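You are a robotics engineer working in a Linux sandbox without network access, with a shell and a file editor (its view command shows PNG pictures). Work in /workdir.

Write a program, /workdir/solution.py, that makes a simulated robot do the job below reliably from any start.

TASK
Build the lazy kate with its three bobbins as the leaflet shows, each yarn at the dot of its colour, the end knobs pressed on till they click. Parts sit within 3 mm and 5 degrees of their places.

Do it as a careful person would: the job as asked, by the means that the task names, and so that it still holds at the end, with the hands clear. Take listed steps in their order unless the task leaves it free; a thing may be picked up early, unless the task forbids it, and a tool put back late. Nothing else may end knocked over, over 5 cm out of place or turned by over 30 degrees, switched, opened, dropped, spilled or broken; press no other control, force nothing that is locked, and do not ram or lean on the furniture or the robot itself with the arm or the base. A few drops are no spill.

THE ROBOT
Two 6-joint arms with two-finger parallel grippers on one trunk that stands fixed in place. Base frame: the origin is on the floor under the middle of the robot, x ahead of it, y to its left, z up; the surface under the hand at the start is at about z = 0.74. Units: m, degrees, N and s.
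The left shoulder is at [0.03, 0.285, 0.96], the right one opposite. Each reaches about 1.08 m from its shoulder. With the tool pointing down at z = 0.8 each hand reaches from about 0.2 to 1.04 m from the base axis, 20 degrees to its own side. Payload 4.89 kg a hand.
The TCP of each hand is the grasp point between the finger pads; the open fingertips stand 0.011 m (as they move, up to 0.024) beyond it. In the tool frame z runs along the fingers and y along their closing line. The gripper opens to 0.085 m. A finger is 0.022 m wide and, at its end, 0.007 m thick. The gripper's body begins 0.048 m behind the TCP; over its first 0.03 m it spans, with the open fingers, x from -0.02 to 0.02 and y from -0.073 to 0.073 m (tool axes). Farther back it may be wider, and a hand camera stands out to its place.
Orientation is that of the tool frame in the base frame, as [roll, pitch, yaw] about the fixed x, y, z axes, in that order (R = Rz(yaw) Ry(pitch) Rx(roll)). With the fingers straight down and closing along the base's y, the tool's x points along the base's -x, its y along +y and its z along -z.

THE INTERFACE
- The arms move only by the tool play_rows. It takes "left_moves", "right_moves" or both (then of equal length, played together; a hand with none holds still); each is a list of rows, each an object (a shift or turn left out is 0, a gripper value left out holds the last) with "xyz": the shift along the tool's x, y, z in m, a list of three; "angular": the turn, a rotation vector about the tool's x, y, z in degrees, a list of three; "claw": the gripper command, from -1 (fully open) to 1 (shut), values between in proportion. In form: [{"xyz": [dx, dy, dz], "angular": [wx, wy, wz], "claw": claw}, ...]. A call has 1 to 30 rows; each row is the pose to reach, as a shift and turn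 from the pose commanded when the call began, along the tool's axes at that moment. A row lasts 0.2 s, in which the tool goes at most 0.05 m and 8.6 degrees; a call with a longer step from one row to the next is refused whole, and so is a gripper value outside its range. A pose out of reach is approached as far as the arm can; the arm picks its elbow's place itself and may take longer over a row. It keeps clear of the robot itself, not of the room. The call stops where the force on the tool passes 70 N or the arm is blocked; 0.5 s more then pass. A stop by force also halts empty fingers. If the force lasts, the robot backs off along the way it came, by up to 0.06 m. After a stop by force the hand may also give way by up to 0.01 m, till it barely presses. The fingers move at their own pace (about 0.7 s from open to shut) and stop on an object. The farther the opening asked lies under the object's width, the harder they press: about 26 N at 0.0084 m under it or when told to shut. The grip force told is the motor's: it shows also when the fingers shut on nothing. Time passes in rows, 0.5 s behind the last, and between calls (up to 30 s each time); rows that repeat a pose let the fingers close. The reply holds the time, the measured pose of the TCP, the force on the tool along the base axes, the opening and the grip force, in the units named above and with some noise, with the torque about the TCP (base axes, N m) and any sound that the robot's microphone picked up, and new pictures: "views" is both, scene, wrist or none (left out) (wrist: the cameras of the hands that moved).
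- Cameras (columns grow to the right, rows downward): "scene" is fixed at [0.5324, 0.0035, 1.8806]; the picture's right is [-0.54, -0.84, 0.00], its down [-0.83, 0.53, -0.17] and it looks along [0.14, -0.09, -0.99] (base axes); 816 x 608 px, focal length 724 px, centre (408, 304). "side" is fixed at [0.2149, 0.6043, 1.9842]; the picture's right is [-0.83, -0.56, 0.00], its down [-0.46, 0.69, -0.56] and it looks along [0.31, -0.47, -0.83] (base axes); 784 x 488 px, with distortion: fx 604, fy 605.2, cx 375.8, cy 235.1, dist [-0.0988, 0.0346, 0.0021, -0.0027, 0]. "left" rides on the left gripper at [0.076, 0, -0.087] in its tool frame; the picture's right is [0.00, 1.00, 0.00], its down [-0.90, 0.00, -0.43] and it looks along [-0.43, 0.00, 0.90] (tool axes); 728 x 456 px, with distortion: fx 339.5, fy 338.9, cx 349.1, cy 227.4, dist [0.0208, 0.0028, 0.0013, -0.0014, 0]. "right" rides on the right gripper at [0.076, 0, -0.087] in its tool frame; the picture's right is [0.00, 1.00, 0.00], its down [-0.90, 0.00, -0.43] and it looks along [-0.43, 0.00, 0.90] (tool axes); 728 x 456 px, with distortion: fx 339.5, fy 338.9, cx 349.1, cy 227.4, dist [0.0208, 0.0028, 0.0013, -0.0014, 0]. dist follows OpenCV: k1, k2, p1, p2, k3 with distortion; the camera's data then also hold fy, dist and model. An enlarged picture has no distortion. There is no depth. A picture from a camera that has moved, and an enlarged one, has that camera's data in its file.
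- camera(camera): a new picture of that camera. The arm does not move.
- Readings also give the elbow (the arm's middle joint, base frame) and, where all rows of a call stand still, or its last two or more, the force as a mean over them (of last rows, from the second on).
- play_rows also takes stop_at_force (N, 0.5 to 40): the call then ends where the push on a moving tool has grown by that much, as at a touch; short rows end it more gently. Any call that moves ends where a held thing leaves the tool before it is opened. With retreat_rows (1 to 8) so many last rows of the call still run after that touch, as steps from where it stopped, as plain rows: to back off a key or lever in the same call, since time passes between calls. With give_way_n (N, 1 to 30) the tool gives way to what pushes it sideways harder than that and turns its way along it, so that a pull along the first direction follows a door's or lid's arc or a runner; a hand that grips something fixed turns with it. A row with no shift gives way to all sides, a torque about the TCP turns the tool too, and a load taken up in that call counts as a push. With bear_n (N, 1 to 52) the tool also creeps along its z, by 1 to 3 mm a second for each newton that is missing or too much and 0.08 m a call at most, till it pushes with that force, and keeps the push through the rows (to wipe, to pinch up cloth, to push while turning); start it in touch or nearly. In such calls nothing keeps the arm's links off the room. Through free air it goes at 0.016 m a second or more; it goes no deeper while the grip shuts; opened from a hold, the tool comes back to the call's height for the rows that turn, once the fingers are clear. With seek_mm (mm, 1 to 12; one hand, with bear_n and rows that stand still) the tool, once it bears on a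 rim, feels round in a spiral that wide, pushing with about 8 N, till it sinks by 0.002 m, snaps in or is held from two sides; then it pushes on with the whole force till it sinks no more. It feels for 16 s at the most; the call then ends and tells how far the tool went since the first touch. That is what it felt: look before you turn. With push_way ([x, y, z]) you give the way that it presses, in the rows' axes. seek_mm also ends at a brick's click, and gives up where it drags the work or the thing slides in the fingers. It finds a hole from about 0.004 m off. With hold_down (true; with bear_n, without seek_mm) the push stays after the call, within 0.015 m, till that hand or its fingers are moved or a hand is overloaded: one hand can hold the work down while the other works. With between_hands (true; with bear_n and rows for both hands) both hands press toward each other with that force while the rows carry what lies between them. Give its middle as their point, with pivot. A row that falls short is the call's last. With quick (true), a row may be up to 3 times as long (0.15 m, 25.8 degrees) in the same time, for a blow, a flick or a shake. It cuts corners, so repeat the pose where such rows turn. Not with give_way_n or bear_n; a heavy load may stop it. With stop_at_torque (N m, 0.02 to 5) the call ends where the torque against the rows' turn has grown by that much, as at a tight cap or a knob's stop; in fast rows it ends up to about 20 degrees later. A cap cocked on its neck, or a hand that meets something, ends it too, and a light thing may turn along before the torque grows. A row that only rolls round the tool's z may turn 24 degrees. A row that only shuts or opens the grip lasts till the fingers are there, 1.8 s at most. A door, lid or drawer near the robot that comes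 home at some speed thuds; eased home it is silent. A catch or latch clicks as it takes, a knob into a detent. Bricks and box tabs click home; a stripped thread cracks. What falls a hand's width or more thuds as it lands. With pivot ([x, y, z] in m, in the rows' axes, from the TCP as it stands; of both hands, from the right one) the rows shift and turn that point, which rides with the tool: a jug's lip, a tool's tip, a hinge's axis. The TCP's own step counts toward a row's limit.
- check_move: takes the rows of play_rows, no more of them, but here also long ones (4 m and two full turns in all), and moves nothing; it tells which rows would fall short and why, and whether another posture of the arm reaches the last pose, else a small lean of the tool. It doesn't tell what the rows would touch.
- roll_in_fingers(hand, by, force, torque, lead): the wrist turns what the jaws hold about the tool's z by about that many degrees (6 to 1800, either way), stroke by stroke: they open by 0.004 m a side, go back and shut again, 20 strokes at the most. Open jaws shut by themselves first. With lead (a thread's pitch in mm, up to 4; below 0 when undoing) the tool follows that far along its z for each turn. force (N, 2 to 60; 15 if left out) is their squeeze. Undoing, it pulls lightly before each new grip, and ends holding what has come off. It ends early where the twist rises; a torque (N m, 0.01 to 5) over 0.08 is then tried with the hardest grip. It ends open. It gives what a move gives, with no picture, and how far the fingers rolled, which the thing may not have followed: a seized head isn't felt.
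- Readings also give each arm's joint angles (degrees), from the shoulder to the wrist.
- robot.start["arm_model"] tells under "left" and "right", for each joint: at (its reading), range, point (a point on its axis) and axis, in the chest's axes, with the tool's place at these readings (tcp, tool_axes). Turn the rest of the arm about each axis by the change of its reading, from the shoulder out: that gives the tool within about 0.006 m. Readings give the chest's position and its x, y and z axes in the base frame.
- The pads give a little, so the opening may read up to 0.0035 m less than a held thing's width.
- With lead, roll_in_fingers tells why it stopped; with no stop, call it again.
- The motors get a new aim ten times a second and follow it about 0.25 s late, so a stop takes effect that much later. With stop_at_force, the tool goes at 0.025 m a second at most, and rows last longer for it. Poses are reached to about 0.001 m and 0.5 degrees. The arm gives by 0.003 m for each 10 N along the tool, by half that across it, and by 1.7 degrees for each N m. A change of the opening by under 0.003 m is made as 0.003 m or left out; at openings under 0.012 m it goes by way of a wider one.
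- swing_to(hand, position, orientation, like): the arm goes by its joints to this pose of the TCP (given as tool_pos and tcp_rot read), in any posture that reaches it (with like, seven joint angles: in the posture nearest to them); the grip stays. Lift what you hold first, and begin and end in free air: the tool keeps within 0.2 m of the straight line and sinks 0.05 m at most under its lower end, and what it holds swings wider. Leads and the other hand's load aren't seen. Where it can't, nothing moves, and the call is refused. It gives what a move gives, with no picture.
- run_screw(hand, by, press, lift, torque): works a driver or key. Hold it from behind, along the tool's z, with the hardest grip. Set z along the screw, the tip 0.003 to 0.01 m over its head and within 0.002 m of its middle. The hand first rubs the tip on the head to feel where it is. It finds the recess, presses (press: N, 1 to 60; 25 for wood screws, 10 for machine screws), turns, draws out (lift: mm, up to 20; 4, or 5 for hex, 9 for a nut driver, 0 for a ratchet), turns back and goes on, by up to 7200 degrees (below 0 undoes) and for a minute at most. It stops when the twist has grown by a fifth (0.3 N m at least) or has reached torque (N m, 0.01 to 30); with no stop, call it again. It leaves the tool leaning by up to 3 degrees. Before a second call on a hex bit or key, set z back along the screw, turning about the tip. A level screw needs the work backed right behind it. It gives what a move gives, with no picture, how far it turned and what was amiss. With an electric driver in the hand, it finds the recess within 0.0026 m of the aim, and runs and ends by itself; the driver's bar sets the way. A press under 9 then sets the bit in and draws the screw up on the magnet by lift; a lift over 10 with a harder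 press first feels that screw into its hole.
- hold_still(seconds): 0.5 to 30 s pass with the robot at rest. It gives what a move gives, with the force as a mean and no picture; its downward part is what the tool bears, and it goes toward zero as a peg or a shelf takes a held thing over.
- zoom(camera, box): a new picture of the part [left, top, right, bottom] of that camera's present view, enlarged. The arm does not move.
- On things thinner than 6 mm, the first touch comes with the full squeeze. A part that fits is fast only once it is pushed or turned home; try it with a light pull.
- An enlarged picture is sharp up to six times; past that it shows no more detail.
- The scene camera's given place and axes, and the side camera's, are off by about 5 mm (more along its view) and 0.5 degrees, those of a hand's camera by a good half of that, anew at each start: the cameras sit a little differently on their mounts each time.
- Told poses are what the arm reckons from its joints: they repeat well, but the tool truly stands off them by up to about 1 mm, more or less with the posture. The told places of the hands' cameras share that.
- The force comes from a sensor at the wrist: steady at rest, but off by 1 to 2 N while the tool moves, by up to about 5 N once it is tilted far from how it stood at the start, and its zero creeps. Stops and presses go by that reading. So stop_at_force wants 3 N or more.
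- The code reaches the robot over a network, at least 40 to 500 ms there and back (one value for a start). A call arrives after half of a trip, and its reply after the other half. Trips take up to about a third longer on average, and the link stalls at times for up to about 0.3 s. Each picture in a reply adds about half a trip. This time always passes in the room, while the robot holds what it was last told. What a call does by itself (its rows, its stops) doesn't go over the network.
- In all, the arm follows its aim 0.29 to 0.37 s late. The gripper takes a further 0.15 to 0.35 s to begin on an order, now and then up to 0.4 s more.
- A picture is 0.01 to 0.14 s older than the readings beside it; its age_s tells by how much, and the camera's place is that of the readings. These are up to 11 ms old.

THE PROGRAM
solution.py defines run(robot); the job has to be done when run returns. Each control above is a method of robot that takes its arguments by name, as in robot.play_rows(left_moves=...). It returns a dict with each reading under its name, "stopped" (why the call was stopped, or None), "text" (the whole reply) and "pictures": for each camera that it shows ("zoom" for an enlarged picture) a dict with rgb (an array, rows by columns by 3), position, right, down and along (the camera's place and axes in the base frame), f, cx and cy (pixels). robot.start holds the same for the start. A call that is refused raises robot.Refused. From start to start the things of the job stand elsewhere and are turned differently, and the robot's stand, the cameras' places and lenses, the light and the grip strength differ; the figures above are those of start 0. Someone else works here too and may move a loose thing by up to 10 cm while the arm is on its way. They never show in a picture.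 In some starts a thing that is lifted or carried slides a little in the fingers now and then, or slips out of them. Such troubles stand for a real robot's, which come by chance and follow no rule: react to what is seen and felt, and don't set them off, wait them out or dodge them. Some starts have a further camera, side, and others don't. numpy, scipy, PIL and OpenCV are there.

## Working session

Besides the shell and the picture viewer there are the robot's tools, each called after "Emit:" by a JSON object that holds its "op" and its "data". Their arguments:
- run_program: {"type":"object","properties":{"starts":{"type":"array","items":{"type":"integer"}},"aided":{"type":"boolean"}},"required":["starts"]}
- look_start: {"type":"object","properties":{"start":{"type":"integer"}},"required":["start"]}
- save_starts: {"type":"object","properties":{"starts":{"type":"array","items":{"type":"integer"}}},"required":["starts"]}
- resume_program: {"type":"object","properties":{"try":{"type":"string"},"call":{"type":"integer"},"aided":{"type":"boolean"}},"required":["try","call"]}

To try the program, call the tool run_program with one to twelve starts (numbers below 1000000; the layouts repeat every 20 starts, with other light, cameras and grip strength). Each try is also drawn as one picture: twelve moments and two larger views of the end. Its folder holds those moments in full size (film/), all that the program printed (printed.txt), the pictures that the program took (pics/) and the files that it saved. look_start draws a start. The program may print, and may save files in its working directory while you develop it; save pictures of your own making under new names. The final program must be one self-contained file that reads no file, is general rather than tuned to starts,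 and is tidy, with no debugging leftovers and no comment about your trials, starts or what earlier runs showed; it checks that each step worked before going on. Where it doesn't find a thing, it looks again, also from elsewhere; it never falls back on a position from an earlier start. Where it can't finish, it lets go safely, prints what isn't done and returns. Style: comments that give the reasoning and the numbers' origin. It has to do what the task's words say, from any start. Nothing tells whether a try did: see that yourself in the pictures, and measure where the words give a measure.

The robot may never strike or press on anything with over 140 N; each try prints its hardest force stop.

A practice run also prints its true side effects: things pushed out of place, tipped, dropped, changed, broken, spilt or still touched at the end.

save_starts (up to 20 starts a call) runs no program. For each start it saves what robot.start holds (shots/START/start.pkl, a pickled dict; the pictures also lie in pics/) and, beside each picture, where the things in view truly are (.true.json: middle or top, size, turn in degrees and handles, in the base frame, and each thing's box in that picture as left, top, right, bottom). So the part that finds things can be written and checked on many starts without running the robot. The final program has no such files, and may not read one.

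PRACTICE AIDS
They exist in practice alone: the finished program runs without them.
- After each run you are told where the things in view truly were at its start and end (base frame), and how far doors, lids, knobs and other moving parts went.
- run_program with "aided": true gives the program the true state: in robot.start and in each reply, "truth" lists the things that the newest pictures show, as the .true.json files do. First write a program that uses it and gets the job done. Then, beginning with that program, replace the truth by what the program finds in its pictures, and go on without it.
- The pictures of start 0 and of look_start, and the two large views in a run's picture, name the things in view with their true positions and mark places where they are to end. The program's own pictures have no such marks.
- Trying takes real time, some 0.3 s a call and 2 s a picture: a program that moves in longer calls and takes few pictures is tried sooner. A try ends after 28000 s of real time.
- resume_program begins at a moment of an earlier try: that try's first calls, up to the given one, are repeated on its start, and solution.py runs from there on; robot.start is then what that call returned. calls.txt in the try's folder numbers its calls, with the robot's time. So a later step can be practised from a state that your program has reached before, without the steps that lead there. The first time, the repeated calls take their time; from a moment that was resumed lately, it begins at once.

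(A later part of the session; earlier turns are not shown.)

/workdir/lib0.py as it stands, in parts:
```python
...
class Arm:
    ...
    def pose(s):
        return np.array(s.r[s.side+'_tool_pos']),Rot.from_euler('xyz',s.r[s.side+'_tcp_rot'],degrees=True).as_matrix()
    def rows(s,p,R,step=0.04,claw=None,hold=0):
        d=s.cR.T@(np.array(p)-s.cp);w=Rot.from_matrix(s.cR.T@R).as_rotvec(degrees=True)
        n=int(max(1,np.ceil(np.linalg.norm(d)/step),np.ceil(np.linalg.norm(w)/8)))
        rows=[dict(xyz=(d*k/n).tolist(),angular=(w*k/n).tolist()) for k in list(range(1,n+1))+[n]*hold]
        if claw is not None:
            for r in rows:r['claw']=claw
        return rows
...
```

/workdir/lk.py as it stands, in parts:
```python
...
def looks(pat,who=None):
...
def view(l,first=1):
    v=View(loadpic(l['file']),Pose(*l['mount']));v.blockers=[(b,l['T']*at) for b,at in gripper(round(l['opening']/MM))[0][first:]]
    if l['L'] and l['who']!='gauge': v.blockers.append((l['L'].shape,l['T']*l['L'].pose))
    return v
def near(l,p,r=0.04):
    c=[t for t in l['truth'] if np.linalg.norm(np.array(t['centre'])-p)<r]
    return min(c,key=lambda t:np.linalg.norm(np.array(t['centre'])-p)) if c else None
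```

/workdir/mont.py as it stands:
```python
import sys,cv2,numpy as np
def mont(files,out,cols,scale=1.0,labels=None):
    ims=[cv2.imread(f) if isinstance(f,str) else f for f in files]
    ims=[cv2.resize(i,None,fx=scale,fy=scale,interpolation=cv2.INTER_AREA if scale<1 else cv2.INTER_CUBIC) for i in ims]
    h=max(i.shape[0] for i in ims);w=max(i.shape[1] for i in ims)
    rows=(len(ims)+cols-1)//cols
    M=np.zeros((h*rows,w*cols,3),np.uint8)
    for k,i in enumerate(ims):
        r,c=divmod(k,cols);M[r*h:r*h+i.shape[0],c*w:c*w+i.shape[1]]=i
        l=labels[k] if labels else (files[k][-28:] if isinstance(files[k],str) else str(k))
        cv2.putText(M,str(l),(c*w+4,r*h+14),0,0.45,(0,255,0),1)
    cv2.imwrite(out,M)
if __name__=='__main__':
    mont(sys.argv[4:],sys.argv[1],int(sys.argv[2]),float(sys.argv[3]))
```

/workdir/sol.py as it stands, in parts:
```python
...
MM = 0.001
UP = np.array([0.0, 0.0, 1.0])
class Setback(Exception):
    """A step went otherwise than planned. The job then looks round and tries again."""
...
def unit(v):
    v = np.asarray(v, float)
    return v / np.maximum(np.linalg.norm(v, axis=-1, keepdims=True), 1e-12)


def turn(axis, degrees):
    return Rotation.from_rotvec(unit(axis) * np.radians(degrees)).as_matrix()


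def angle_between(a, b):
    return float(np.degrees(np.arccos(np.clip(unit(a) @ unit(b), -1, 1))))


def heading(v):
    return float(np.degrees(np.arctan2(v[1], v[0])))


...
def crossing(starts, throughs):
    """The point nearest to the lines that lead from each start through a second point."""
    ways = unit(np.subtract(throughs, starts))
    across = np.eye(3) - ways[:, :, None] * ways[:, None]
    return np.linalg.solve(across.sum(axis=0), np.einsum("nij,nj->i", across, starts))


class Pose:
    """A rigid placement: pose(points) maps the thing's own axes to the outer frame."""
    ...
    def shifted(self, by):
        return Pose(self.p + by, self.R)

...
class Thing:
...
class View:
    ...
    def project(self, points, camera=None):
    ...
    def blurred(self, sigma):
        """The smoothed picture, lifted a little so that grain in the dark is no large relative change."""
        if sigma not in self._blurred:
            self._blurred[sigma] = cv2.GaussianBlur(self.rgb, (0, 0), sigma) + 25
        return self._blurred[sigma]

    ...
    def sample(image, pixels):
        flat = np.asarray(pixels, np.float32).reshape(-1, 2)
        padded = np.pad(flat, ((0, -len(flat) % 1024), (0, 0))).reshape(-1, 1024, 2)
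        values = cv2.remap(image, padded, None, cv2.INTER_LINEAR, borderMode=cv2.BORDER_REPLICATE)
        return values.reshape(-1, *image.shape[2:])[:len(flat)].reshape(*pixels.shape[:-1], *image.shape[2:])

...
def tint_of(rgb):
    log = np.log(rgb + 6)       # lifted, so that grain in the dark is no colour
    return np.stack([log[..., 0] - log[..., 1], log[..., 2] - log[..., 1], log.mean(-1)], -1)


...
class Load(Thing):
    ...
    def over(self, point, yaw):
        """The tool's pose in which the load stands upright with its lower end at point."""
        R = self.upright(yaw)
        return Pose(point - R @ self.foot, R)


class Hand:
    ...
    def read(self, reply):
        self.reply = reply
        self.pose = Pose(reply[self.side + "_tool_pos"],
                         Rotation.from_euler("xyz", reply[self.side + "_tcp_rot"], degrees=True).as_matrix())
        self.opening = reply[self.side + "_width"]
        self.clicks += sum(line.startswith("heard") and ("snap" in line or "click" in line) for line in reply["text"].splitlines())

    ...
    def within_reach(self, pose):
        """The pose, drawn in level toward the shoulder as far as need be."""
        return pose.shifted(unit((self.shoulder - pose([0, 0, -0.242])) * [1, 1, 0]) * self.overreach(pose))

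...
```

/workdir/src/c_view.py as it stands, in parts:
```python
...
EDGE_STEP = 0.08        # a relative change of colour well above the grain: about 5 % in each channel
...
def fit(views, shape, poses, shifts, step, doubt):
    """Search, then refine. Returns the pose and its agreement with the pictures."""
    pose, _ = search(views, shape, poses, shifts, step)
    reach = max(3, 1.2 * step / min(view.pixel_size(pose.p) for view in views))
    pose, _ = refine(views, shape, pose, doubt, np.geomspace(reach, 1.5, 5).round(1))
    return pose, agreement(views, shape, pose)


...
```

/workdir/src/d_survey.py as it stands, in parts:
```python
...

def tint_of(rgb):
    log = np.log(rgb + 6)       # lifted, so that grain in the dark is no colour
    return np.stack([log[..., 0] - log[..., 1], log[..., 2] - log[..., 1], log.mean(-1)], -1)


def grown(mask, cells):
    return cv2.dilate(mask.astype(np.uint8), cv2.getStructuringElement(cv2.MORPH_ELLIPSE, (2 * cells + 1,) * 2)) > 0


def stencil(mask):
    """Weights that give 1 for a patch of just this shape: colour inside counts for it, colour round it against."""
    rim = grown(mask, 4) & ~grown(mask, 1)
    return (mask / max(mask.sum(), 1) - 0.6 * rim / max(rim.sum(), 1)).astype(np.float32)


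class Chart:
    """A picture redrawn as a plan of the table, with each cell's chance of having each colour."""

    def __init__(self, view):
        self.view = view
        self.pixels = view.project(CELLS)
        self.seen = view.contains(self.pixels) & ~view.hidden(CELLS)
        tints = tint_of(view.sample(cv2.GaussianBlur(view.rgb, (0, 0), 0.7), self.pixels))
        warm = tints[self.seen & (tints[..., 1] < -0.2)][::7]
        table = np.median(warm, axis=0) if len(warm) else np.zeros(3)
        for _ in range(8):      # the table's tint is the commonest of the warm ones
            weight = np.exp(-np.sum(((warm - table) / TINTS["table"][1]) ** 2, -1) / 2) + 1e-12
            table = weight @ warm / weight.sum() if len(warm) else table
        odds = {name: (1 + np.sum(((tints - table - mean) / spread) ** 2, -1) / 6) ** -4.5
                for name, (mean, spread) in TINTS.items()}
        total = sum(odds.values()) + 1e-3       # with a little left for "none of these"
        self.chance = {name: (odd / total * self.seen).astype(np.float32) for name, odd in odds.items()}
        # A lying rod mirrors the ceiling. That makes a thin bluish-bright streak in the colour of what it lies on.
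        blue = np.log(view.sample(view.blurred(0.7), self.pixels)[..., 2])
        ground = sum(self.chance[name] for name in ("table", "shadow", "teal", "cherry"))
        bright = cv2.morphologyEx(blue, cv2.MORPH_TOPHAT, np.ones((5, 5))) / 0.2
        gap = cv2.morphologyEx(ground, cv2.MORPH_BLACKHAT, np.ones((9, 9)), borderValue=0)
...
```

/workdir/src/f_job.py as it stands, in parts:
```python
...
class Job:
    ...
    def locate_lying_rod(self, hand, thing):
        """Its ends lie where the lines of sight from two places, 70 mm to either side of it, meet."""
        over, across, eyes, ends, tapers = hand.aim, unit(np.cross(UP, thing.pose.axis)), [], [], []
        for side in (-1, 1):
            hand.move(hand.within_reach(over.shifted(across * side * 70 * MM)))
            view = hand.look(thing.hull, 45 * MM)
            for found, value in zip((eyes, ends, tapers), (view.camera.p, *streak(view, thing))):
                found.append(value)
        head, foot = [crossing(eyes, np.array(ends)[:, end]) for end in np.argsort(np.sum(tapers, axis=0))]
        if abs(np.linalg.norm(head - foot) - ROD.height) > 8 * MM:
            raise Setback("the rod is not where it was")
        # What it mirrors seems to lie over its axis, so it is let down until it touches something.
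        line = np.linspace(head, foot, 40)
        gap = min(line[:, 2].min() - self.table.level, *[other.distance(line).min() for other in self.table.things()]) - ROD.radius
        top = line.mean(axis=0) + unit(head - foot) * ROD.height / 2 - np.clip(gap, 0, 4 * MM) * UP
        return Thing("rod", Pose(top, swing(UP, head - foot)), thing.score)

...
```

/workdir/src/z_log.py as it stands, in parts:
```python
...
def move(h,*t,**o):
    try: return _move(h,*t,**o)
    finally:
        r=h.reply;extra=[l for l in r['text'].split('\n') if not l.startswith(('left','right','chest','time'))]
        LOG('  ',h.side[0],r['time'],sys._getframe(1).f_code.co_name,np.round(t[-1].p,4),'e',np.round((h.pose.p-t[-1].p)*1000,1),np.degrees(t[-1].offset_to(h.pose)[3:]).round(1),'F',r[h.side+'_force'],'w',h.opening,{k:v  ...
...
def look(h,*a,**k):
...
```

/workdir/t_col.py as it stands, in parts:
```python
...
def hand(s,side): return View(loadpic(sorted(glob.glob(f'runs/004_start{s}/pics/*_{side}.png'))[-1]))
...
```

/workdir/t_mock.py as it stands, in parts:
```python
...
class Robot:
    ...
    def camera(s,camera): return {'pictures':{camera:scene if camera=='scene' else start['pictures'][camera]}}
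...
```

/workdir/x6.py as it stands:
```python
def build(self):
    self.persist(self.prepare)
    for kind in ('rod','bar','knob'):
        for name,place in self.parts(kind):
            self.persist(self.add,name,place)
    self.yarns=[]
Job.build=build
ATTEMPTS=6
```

View /workdir/v/a.png

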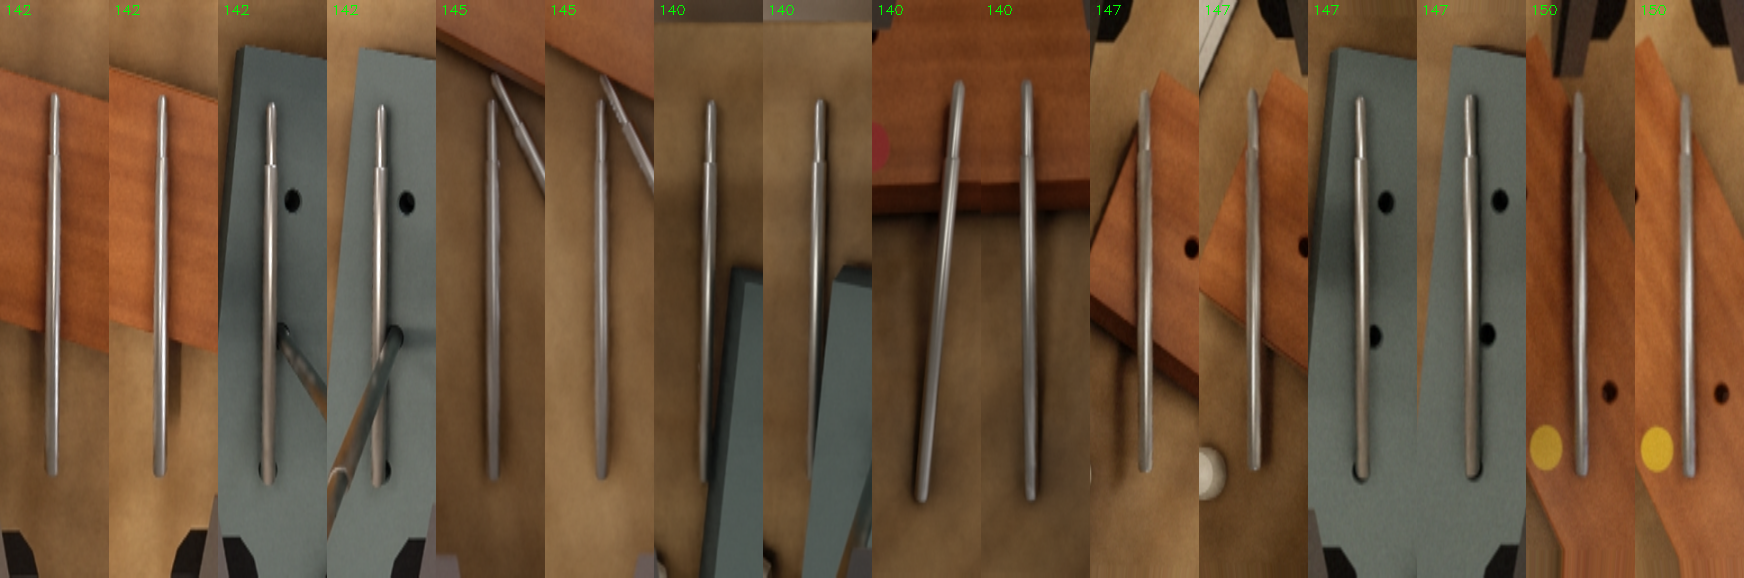

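```bash
cd /workdir && cat > t_st.py <<'E'
from lk import *
L=[l for p in ('015*','016*','017*','018*','019*') for l in looks(p,['pair'])]
W=float(sys.argv[1]);C=float(sys.argv[2]);K=int(sys.argv[3]);TH=float(sys.argv[4])
def streak(view, rod):
    lengthwise, sideways, best = np.arange(-115, 116) * MM, np.arange(-60, 61) * MM / 2, None
    for by in np.arange(-9, 9.1, 0.5):
        along, across, _ = turn(UP, heading(rod.pose.axis) + by).T
        points = rod.middle + lengthwise[:, None, None] * along + sideways[:, None] * across
        strip = tint_of(view.sample(view.blurred(1), view.project(points))) * [1, 1, W]
        step = np.maximum(0, np.sum((strip[:, K:-K] - strip[:, :-2*K]) * (strip[:, K:-K] - strip[:, 2*K:]), axis=-1))
        ridge = step / (step + C ** 2)
        gain = np.cumsum(cv2.blur(ridge, (7, 1)) - TH, axis=0)
        run = gain - np.minimum.accumulate(gain)
        if best is None or run.max() > best[0]:
            last, column = np.unravel_index(run.argmax(), run.shape)
            first = gain[:last + 1, column].argmin()
            best = run.max(), points[[first, last], column + K], ridge[first:last, max(column - 10, 0):column + 11].sum(axis=1),ridge,first,last,column
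    _, ends, widths,*dbg = best
    return ends, [np.median(way[4:20]) / np.median(way[30:46]) for way in (widths, widths[::-1])],dbg
ims=[];lab=[]
for a,b in zip(L[::2],L[1::2]):
    rod=Thing('rod',Pose(*a['guess']));E=[];T=[];eyes=[]
    for l in (a,b):
        v=view(l);e,t,(r,f,la,c)=streak(v,rod);E.append(e);T.append(t);eyes.append(v.camera.p)
        im=np.repeat((r*255).astype(np.uint8)[...,None],3,-1);im[[f,la],c-3:c+4]=(0,0,255);ims.append(cv2.resize(im,None,fx=1.1,fy=2.5));lab.append(l['run'])
    h,f=[crossing(eyes,np.array(E)[:,k]) for k in (0,1)]
    t=near(a,rod.middle,0.05)
    print(a['run'],'len %.1f'%(np.linalg.norm(h-f)*1000),'err',((h+f)/2-t['centre'])*1000,'pitch %.1f'%(90-angle_between(h-f,UP)),90-t['tilt'],'taper',np.round(T,2).tolist())
mont(ims,'v/a.png',16,1,lab)
E
python t_st.py 0.4 0.08 12 0.4
```

```text
142 len 153.4 err [ 0.18 -1.76  0.8 ] pitch -0.0 0 taper [[1.09, 0.97], [1.04, 1.0]]
142 len 152.4 err [ 0.67 -1.81  0.9 ] pitch 0.0 0 taper [[1.06, 0.98], [0.91, 2.07]]
145 len 158.7 err [-1.19 -1.04  2.35] pitch 2.0 0 taper [[0.97, 1.07], [1.09, 1.03]]
140 len 117.5 err [-17.88  -1.08   8.33] pitch -7.6 0 taper [[1.16, 0.69], [1.14, 0.78]]
140 len 153.3 err [ 0.18 -1.68  1.57] pitch 16.3 16 taper [[1.01, 1.13], [1.02, 1.11]]
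147 len 152.9 err [1.03 0.3  0.18] pitch 0.0 0 taper [[1.06, 0.95], [0.95, 1.07]]
147 len 154.4 err [ 1.67 -0.47  0.32] pitch 0.0 0 taper [[0.96, 1.09], [1.02, 1.03]]
150 len 154.1 err [ 1.36 -0.99  1.29] pitch 0.0 0 taper [[1.05, 1.01], [1.11, 1.0]]
```

View /workdir/v/a.png

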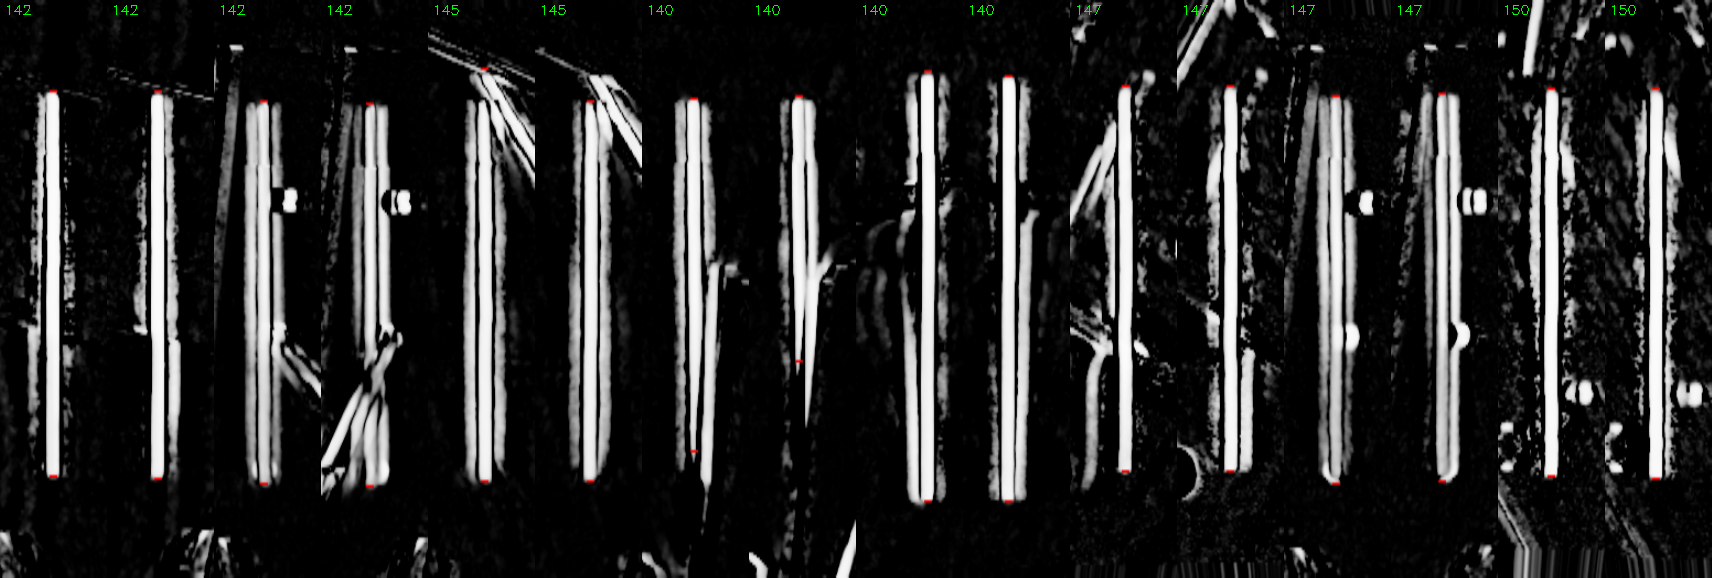

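```bash
cd /workdir && python - <<'E'
s=open('t_st.py').read()
s=s.replace("ridge[first:last, max(column - 10, 0):column + 11].sum(axis=1),ridge,first,last,column","strip[first:last, column + K - 12:column + K + 13],ridge,first,last,column")
s=s.replace("    return ends, [np.median(way[4:20]) / np.median(way[30:46]) for way in (widths, widths[::-1])],dbg","""    def spread(rows):
        slope = np.sum(np.diff(np.median(rows, axis=0), axis=0) ** 2, axis=-1)
        x=np.arange(len(slope));m=slope@x/slope.sum()
        return np.sqrt(slope@(x-m)**2/slope.sum())
    def scaled(way):
        a,b=np.median(way[10:22],axis=0),np.median(way[30:42],axis=0);x=np.arange(-12,13.)
        def err(k,sh): 
            c=np.stack([np.interp(x/k+sh,x,b[:,i]) for i in range(3)],1);return np.sum(np.diff(a-c,axis=0)**2)
        return min(err(0.75,sh) for sh in np.arange(-1.5,1.6,0.25))/min(err(1,sh) for sh in np.arange(-1.5,1.6,0.25))
    def lobe(rows):
        d=np.linalg.norm(np.median(rows,axis=0)[:,None]-np.median(rows,axis=0)[[0,-1]],axis=-1).min(1);return d.sum()/d.max()
    def shoulder(way):
        d=np.linalg.norm(way[4:]-way[:-4],axis=-1)
        e=d[:,5:-5].mean(1)-d[:,[0,1,-2,-1]].mean(1)
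        return -e[21:28].max()
    return ends, [[spread(way[6:22]) / spread(way[30:46]),scaled(way),lobe(way[6:22])/lobe(way[30:46]),shoulder(way)*10] for way in (widths, widths[::-1])],dbg""")
s=s.replace("'taper',np.round(T,2).tolist()","'taper',np.array(T).mean(0).T.round(2).astype(float).round(2).tolist()")
open('t_st.py','w').write(s)
E
python t_st.py 0.4 0.08 12 0.4;python t_st.py 0.6 0.12 12 0.5
```

```text
142 len 153.4 err [ 0.18 -1.76  0.8 ] pitch -0.0 0 taper [[0.79, 1.05], [0.54, 3.69], [0.82, 1.06], [-0.64, 0.01]]
142 len 152.4 err [ 0.67 -1.81  0.9 ] pitch 0.0 0 taper [[0.83, 0.85], [0.69, 1.78], [0.88, 0.92], [-0.84, -0.33]]
145 len 158.7 err [-1.19 -1.04  2.35] pitch 2.0 0 taper [[0.8, 0.86], [0.69, 2.11], [0.8, 0.86], [-0.24, -0.09]]
140 len 117.5 err [-17.88  -1.08   8.33] pitch -7.6 0 taper [[0.87, 0.95], [0.51, 4.5], [0.95, 0.93], [-0.89, -0.09]]
140 len 153.3 err [ 0.18 -1.68  1.57] pitch 16.3 16 taper [[0.89, 0.93], [1.53, 6.33], [0.92, 0.89], [0.01, 0.03]]
147 len 152.9 err [1.03 0.3  0.18] pitch 0.0 0 taper [[0.75, 1.12], [1.06, 3.67], [0.84, 1.23], [-0.27, 0.02]]
147 len 154.4 err [ 1.67 -0.47  0.32] pitch 0.0 0 taper [[0.87, 0.96], [0.76, 5.87], [0.93, 0.95], [-1.0, -0.03]]
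150 len 154.1 err [ 1.36 -0.99  1.29] pitch 0.0 0 taper [[0.79, 1.06], [0.82, 5.07], [0.85, 1.1], [-0.29, -0.05]]
142 len 152.4 err [ 0.23 -1.75  0.79] pitch 0.0 0 taper [[0.79, 1.05], [0.53, 3.19], [0.84, 1.08], [-0.7, -0.0]]
142 len 150.9 err [ 0.42 -1.83  0.94] pitch 0.0 0 taper [[0.82, 0.88], [0.77, 1.9], [0.86, 0.85], [-1.2, -0.44]]
145 len 156.7 err [-1.03 -0.6   2.16] pitch 1.9 0 taper [[0.86, 0.87], [0.51, 2.49], [0.85, 0.88], [-0.3, -0.12]]
140 len 118.0 err [-17.17  -1.52   9.05] pitch -7.9 0 taper [[0.86, 0.91], [0.53, 5.39], [0.93, 0.99], [-1.3, -0.08]]
140 len 152.9 err [ 0.05 -1.58  1.49] pitch 16.2 16 taper [[0.88, 0.94], [1.28, 6.33], [0.92, 0.89], [-0.07, 0.03]]
147 len 153.5 err [ 0.97 -0.07 -0.73] pitch 0.0 0 taper [[0.76, 1.1], [0.93, 3.18], [0.85, 1.29], [-0.49, -0.0]]
147 len 159.2 err [  3.91   2.32 -10.44] pitch -0.0 0 taper [[0.82, 1.0], [0.95, 4.07], [0.88, 1.01], [-0.84, -0.1]]
150 len 153.1 err [ 1.38 -0.98  1.33] pitch 0.0 0 taper [[0.78, 1.1], [0.76, 4.76], [0.84, 1.17], [-0.45, -0.04]]
```

```bash
cd /workdir && python - <<'E'
f='src/c_view.py';s=open(f).read();i=s.index('def streak(')
s=s[:i]+'''def tint_of(rgb):
    """Log red/green, log blue/green and log brightness."""
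    log = np.log(rgb + 6)       # lifted, so that grain in the dark is no colour
    return np.stack([log[..., 0] - log[..., 1], log[..., 2] - log[..., 1], log.mean(-1)], -1)


def streak(view, rod):
    """A lying rod's two ends, seen on the level of its guessed middle, and how thick each of them looks.

    Its flanks mirror the ground, so it has no outline to fit. But its back differs from what lies 6 mm to either side."""
    lengthwise, sideways, best = np.arange(-115, 116) * MM, np.arange(-60, 61) * MM / 2, None
    for by in np.arange(-9, 9.1, 0.5):
        along, across, _ = turn(UP, heading(rod.pose.axis) + by).T
        points = rod.middle + lengthwise[:, None, None] * along + sideways[:, None] * across
        strip = tint_of(view.sample(view.blurred(1), view.project(points))) * [1, 1, 0.4]      # shade counts less than colour
        ridge = np.maximum(0, np.sum((strip[:, 12:-12] - strip[:, :-24]) * (strip[:, 12:-12] - strip[:, 24:]), axis=-1))
        # The rod is the run along which a narrow band gains the most over a middling value.
        gain = np.cumsum(cv2.blur(ridge / (ridge + EDGE_STEP ** 2), (7, 1)) - 0.4, axis=0)
        run = gain - np.minimum.accumulate(gain)
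        if best is None or run.max() > best[0]:
            last, column = np.unravel_index(run.argmax(), run.shape)
            first = gain[:last + 1, column].argmin()
            best = run.max(), points[[first, last], column + 12], strip[first:last, column:column + 25]
    _, ends, strip = best
    if len(strip) < 100:
        raise Setback("the rod is not where it was")

    def thickness(rows):
        """Across the thin end, the shaft's pattern shows at three quarters of its width."""
        end, shaft, ticks = np.median(rows[10:22], axis=0), np.median(rows[30:42], axis=0), np.arange(-12, 13)
        thin, thick = [min(np.sum(np.diff(end.T - [np.interp(ticks / scale + shift, ticks, channel) for channel in shaft.T]) ** 2)
                           for shift in np.arange(-1.5, 1.6, 0.25)) for scale in (0.75, 1)]
        return np.log(thin / thick)

    return ends, [thickness(strip), thickness(strip[::-1])]
'''
open(f,'w').write(s)
f='src/d_survey.py';s=open(f).read();i=s.index('def tint_of');j=s.index('def grown');open(f,'w').write(s[:i]+s[j:])
f='src/f_job.py';s=open(f).read()
i=s.index('        over, across, eyes, ends, tapers');j=s.index('        if abs(np.linalg.norm(head - foot)')
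s=s[:i]+'''        over, across, sightings = hand.aim, unit(np.cross(UP, thing.pose.axis)), []
        for side in (-1, 1):
            hand.move(hand.within_reach(over.shifted(across * side * 70 * MM)))
            view = hand.look(thing.hull, 45 * MM)
            sightings.append((view.camera.p, *streak(view, thing)))
        eyes, ends, thicknesses = map(np.array, zip(*sightings))
        head, foot = [crossing(eyes, ends[:, end]) for end in np.argsort(thicknesses.sum(axis=0))]
'''+s[j:]
open(f,'w').write(s)
E
python build.py src/z_log.py x6.py; cat > t_a.py <<'E'
from lk import *
L=[l for p in ('015*','016*','017*','018*','019*') for l in looks(p,['pair'])]
for l in L: print(np.round(streak(view(l),Thing('rod',Pose(*l['guess'])))[1],2),end=' ')
E
python t_a.py
```

```text
[-1.2   1.71] [-0.24  0.6 ] [-0.02  0.85] [-0.89  0.2 ] [-0.03  0.94] [-0.88  0.51] [-0.71  1.66] [-0.64  1.32] [0.52 2.28] [0.31 1.07] [-0.51  1.05] [0.42 1.5 ] [0.12 1.42] [-0.95  2.03] [-0.02  1.57] [-0.41  1.68] 
```

Emit:
{"op": "resume_program", "data": {"try": "013_start143", "call": 127}}

```text
start 143: the program ran to its end; ended at 625 s after 218 calls; force stops 0; side effects: none; picture: runs/020_start143/film.png
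truly, at the start (base frame, m): lazy kate base middle [0.645, 0.006, 0.756], turned -143.0 degrees; steel rod middle [0.563, 0.208, 0.822], turned -89.0 degrees; brake washer middle [0.577, 0.26, 0.772], turned -89.0 degrees; grooved whorl middle [0.577, -0.198, 0.759], turned -138.0 degrees; wound core middle [0.74, -0.302, 0.787], turned -147.0 degrees; bobbin flange middle [0.66, -0.228, 0.757], turned -90.0 degrees; steel rod middle [0.618, 0.209, 0.822], turned -89.0 degrees; brake washer middle [0.647, 0.261, 0.772], turned -89.0 degrees; grooved whorl middle [0.573, -0.315, 0.759], turned -90.0 degrees; wound core middle [0.842, -0.367, 0.775], turned 3.0 degrees; bobbin flange middle [0.66, -0.315, 0.757], turned -90.0 degrees; steel rod middle [0.673, 0.21, 0.822], turned -89.0 degrees; brake washer middle [0.717, 0.262, 0.772], turned -89.0 degrees; grooved whorl middle [0.551, -0.431, 0.759], turned -33.0 degrees; wound core middle [0.748, -0.198, 0.787], turned 52.0 degrees; bobbin flange middle [0.66, -0.402, 0.757], turned -90.0 degrees
truly, at the end (base frame, m): lazy kate base middle [0.645, 0.006, 0.756], turned -143.0 degrees; steel rod middle [0.572, -0.054, 0.827], turned -86.0 degrees; brake washer middle [0.577, 0.26, 0.772], turned -89.0 degrees; grooved whorl middle [0.577, -0.198, 0.759], turned -138.0 degrees; wound core middle [0.74, -0.302, 0.787], turned -147.0 degrees; bobbin flange middle [0.66, -0.228, 0.757], turned -90.0 degrees; steel rod middle [0.652, 0.001, 0.832], turned -64.0 degrees; brake washer middle [0.647, 0.261, 0.772], turned -89.0 degrees; grooved whorl middle [0.573, -0.315, 0.759], turned -90.0 degrees; wound core middle [0.842, -0.367, 0.775], turned 3.0 degrees; bobbin flange middle [0.66, -0.315, 0.757], turned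 -90.0 degrees; steel rod middle [0.726, 0.06, 0.828], turned -130.0 degrees; brake washer middle [0.717, 0.262, 0.772], turned -89.0 degrees; grooved whorl middle [0.551, -0.431, 0.759], turned -33.0 degrees; wound core middle [0.748, -0.198, 0.787], turned 52.0 degrees; bobbin flange middle [0.66, -0.402, 0.757], turned -90.0 degrees
Setback: the left arm did not arrive: None
Setback: the left arm did not arrive: None
Setback: a rod's tip is not where it should be
Setback: a rod's tip is not where it should be
Setback: a rod's tip is not where it should be
Setback: a rod's tip is not where it should be
Giving up: 6 attempts failed
Not done: washer at the red dot, washer at the yellow dot, washer at the blue dot, whorl at the red dot, whorl at the yellow dot, whorl at the blue dot, red core at the red dot, yellow core at the yellow dot, blue core at the blue dot, flange at the red dot, flange at the yellow dot, flange at the blue dot, knob at the yellow dot, knob at the blue dot, click at the red dot, click at the yellow dot, click at the blue dot
```

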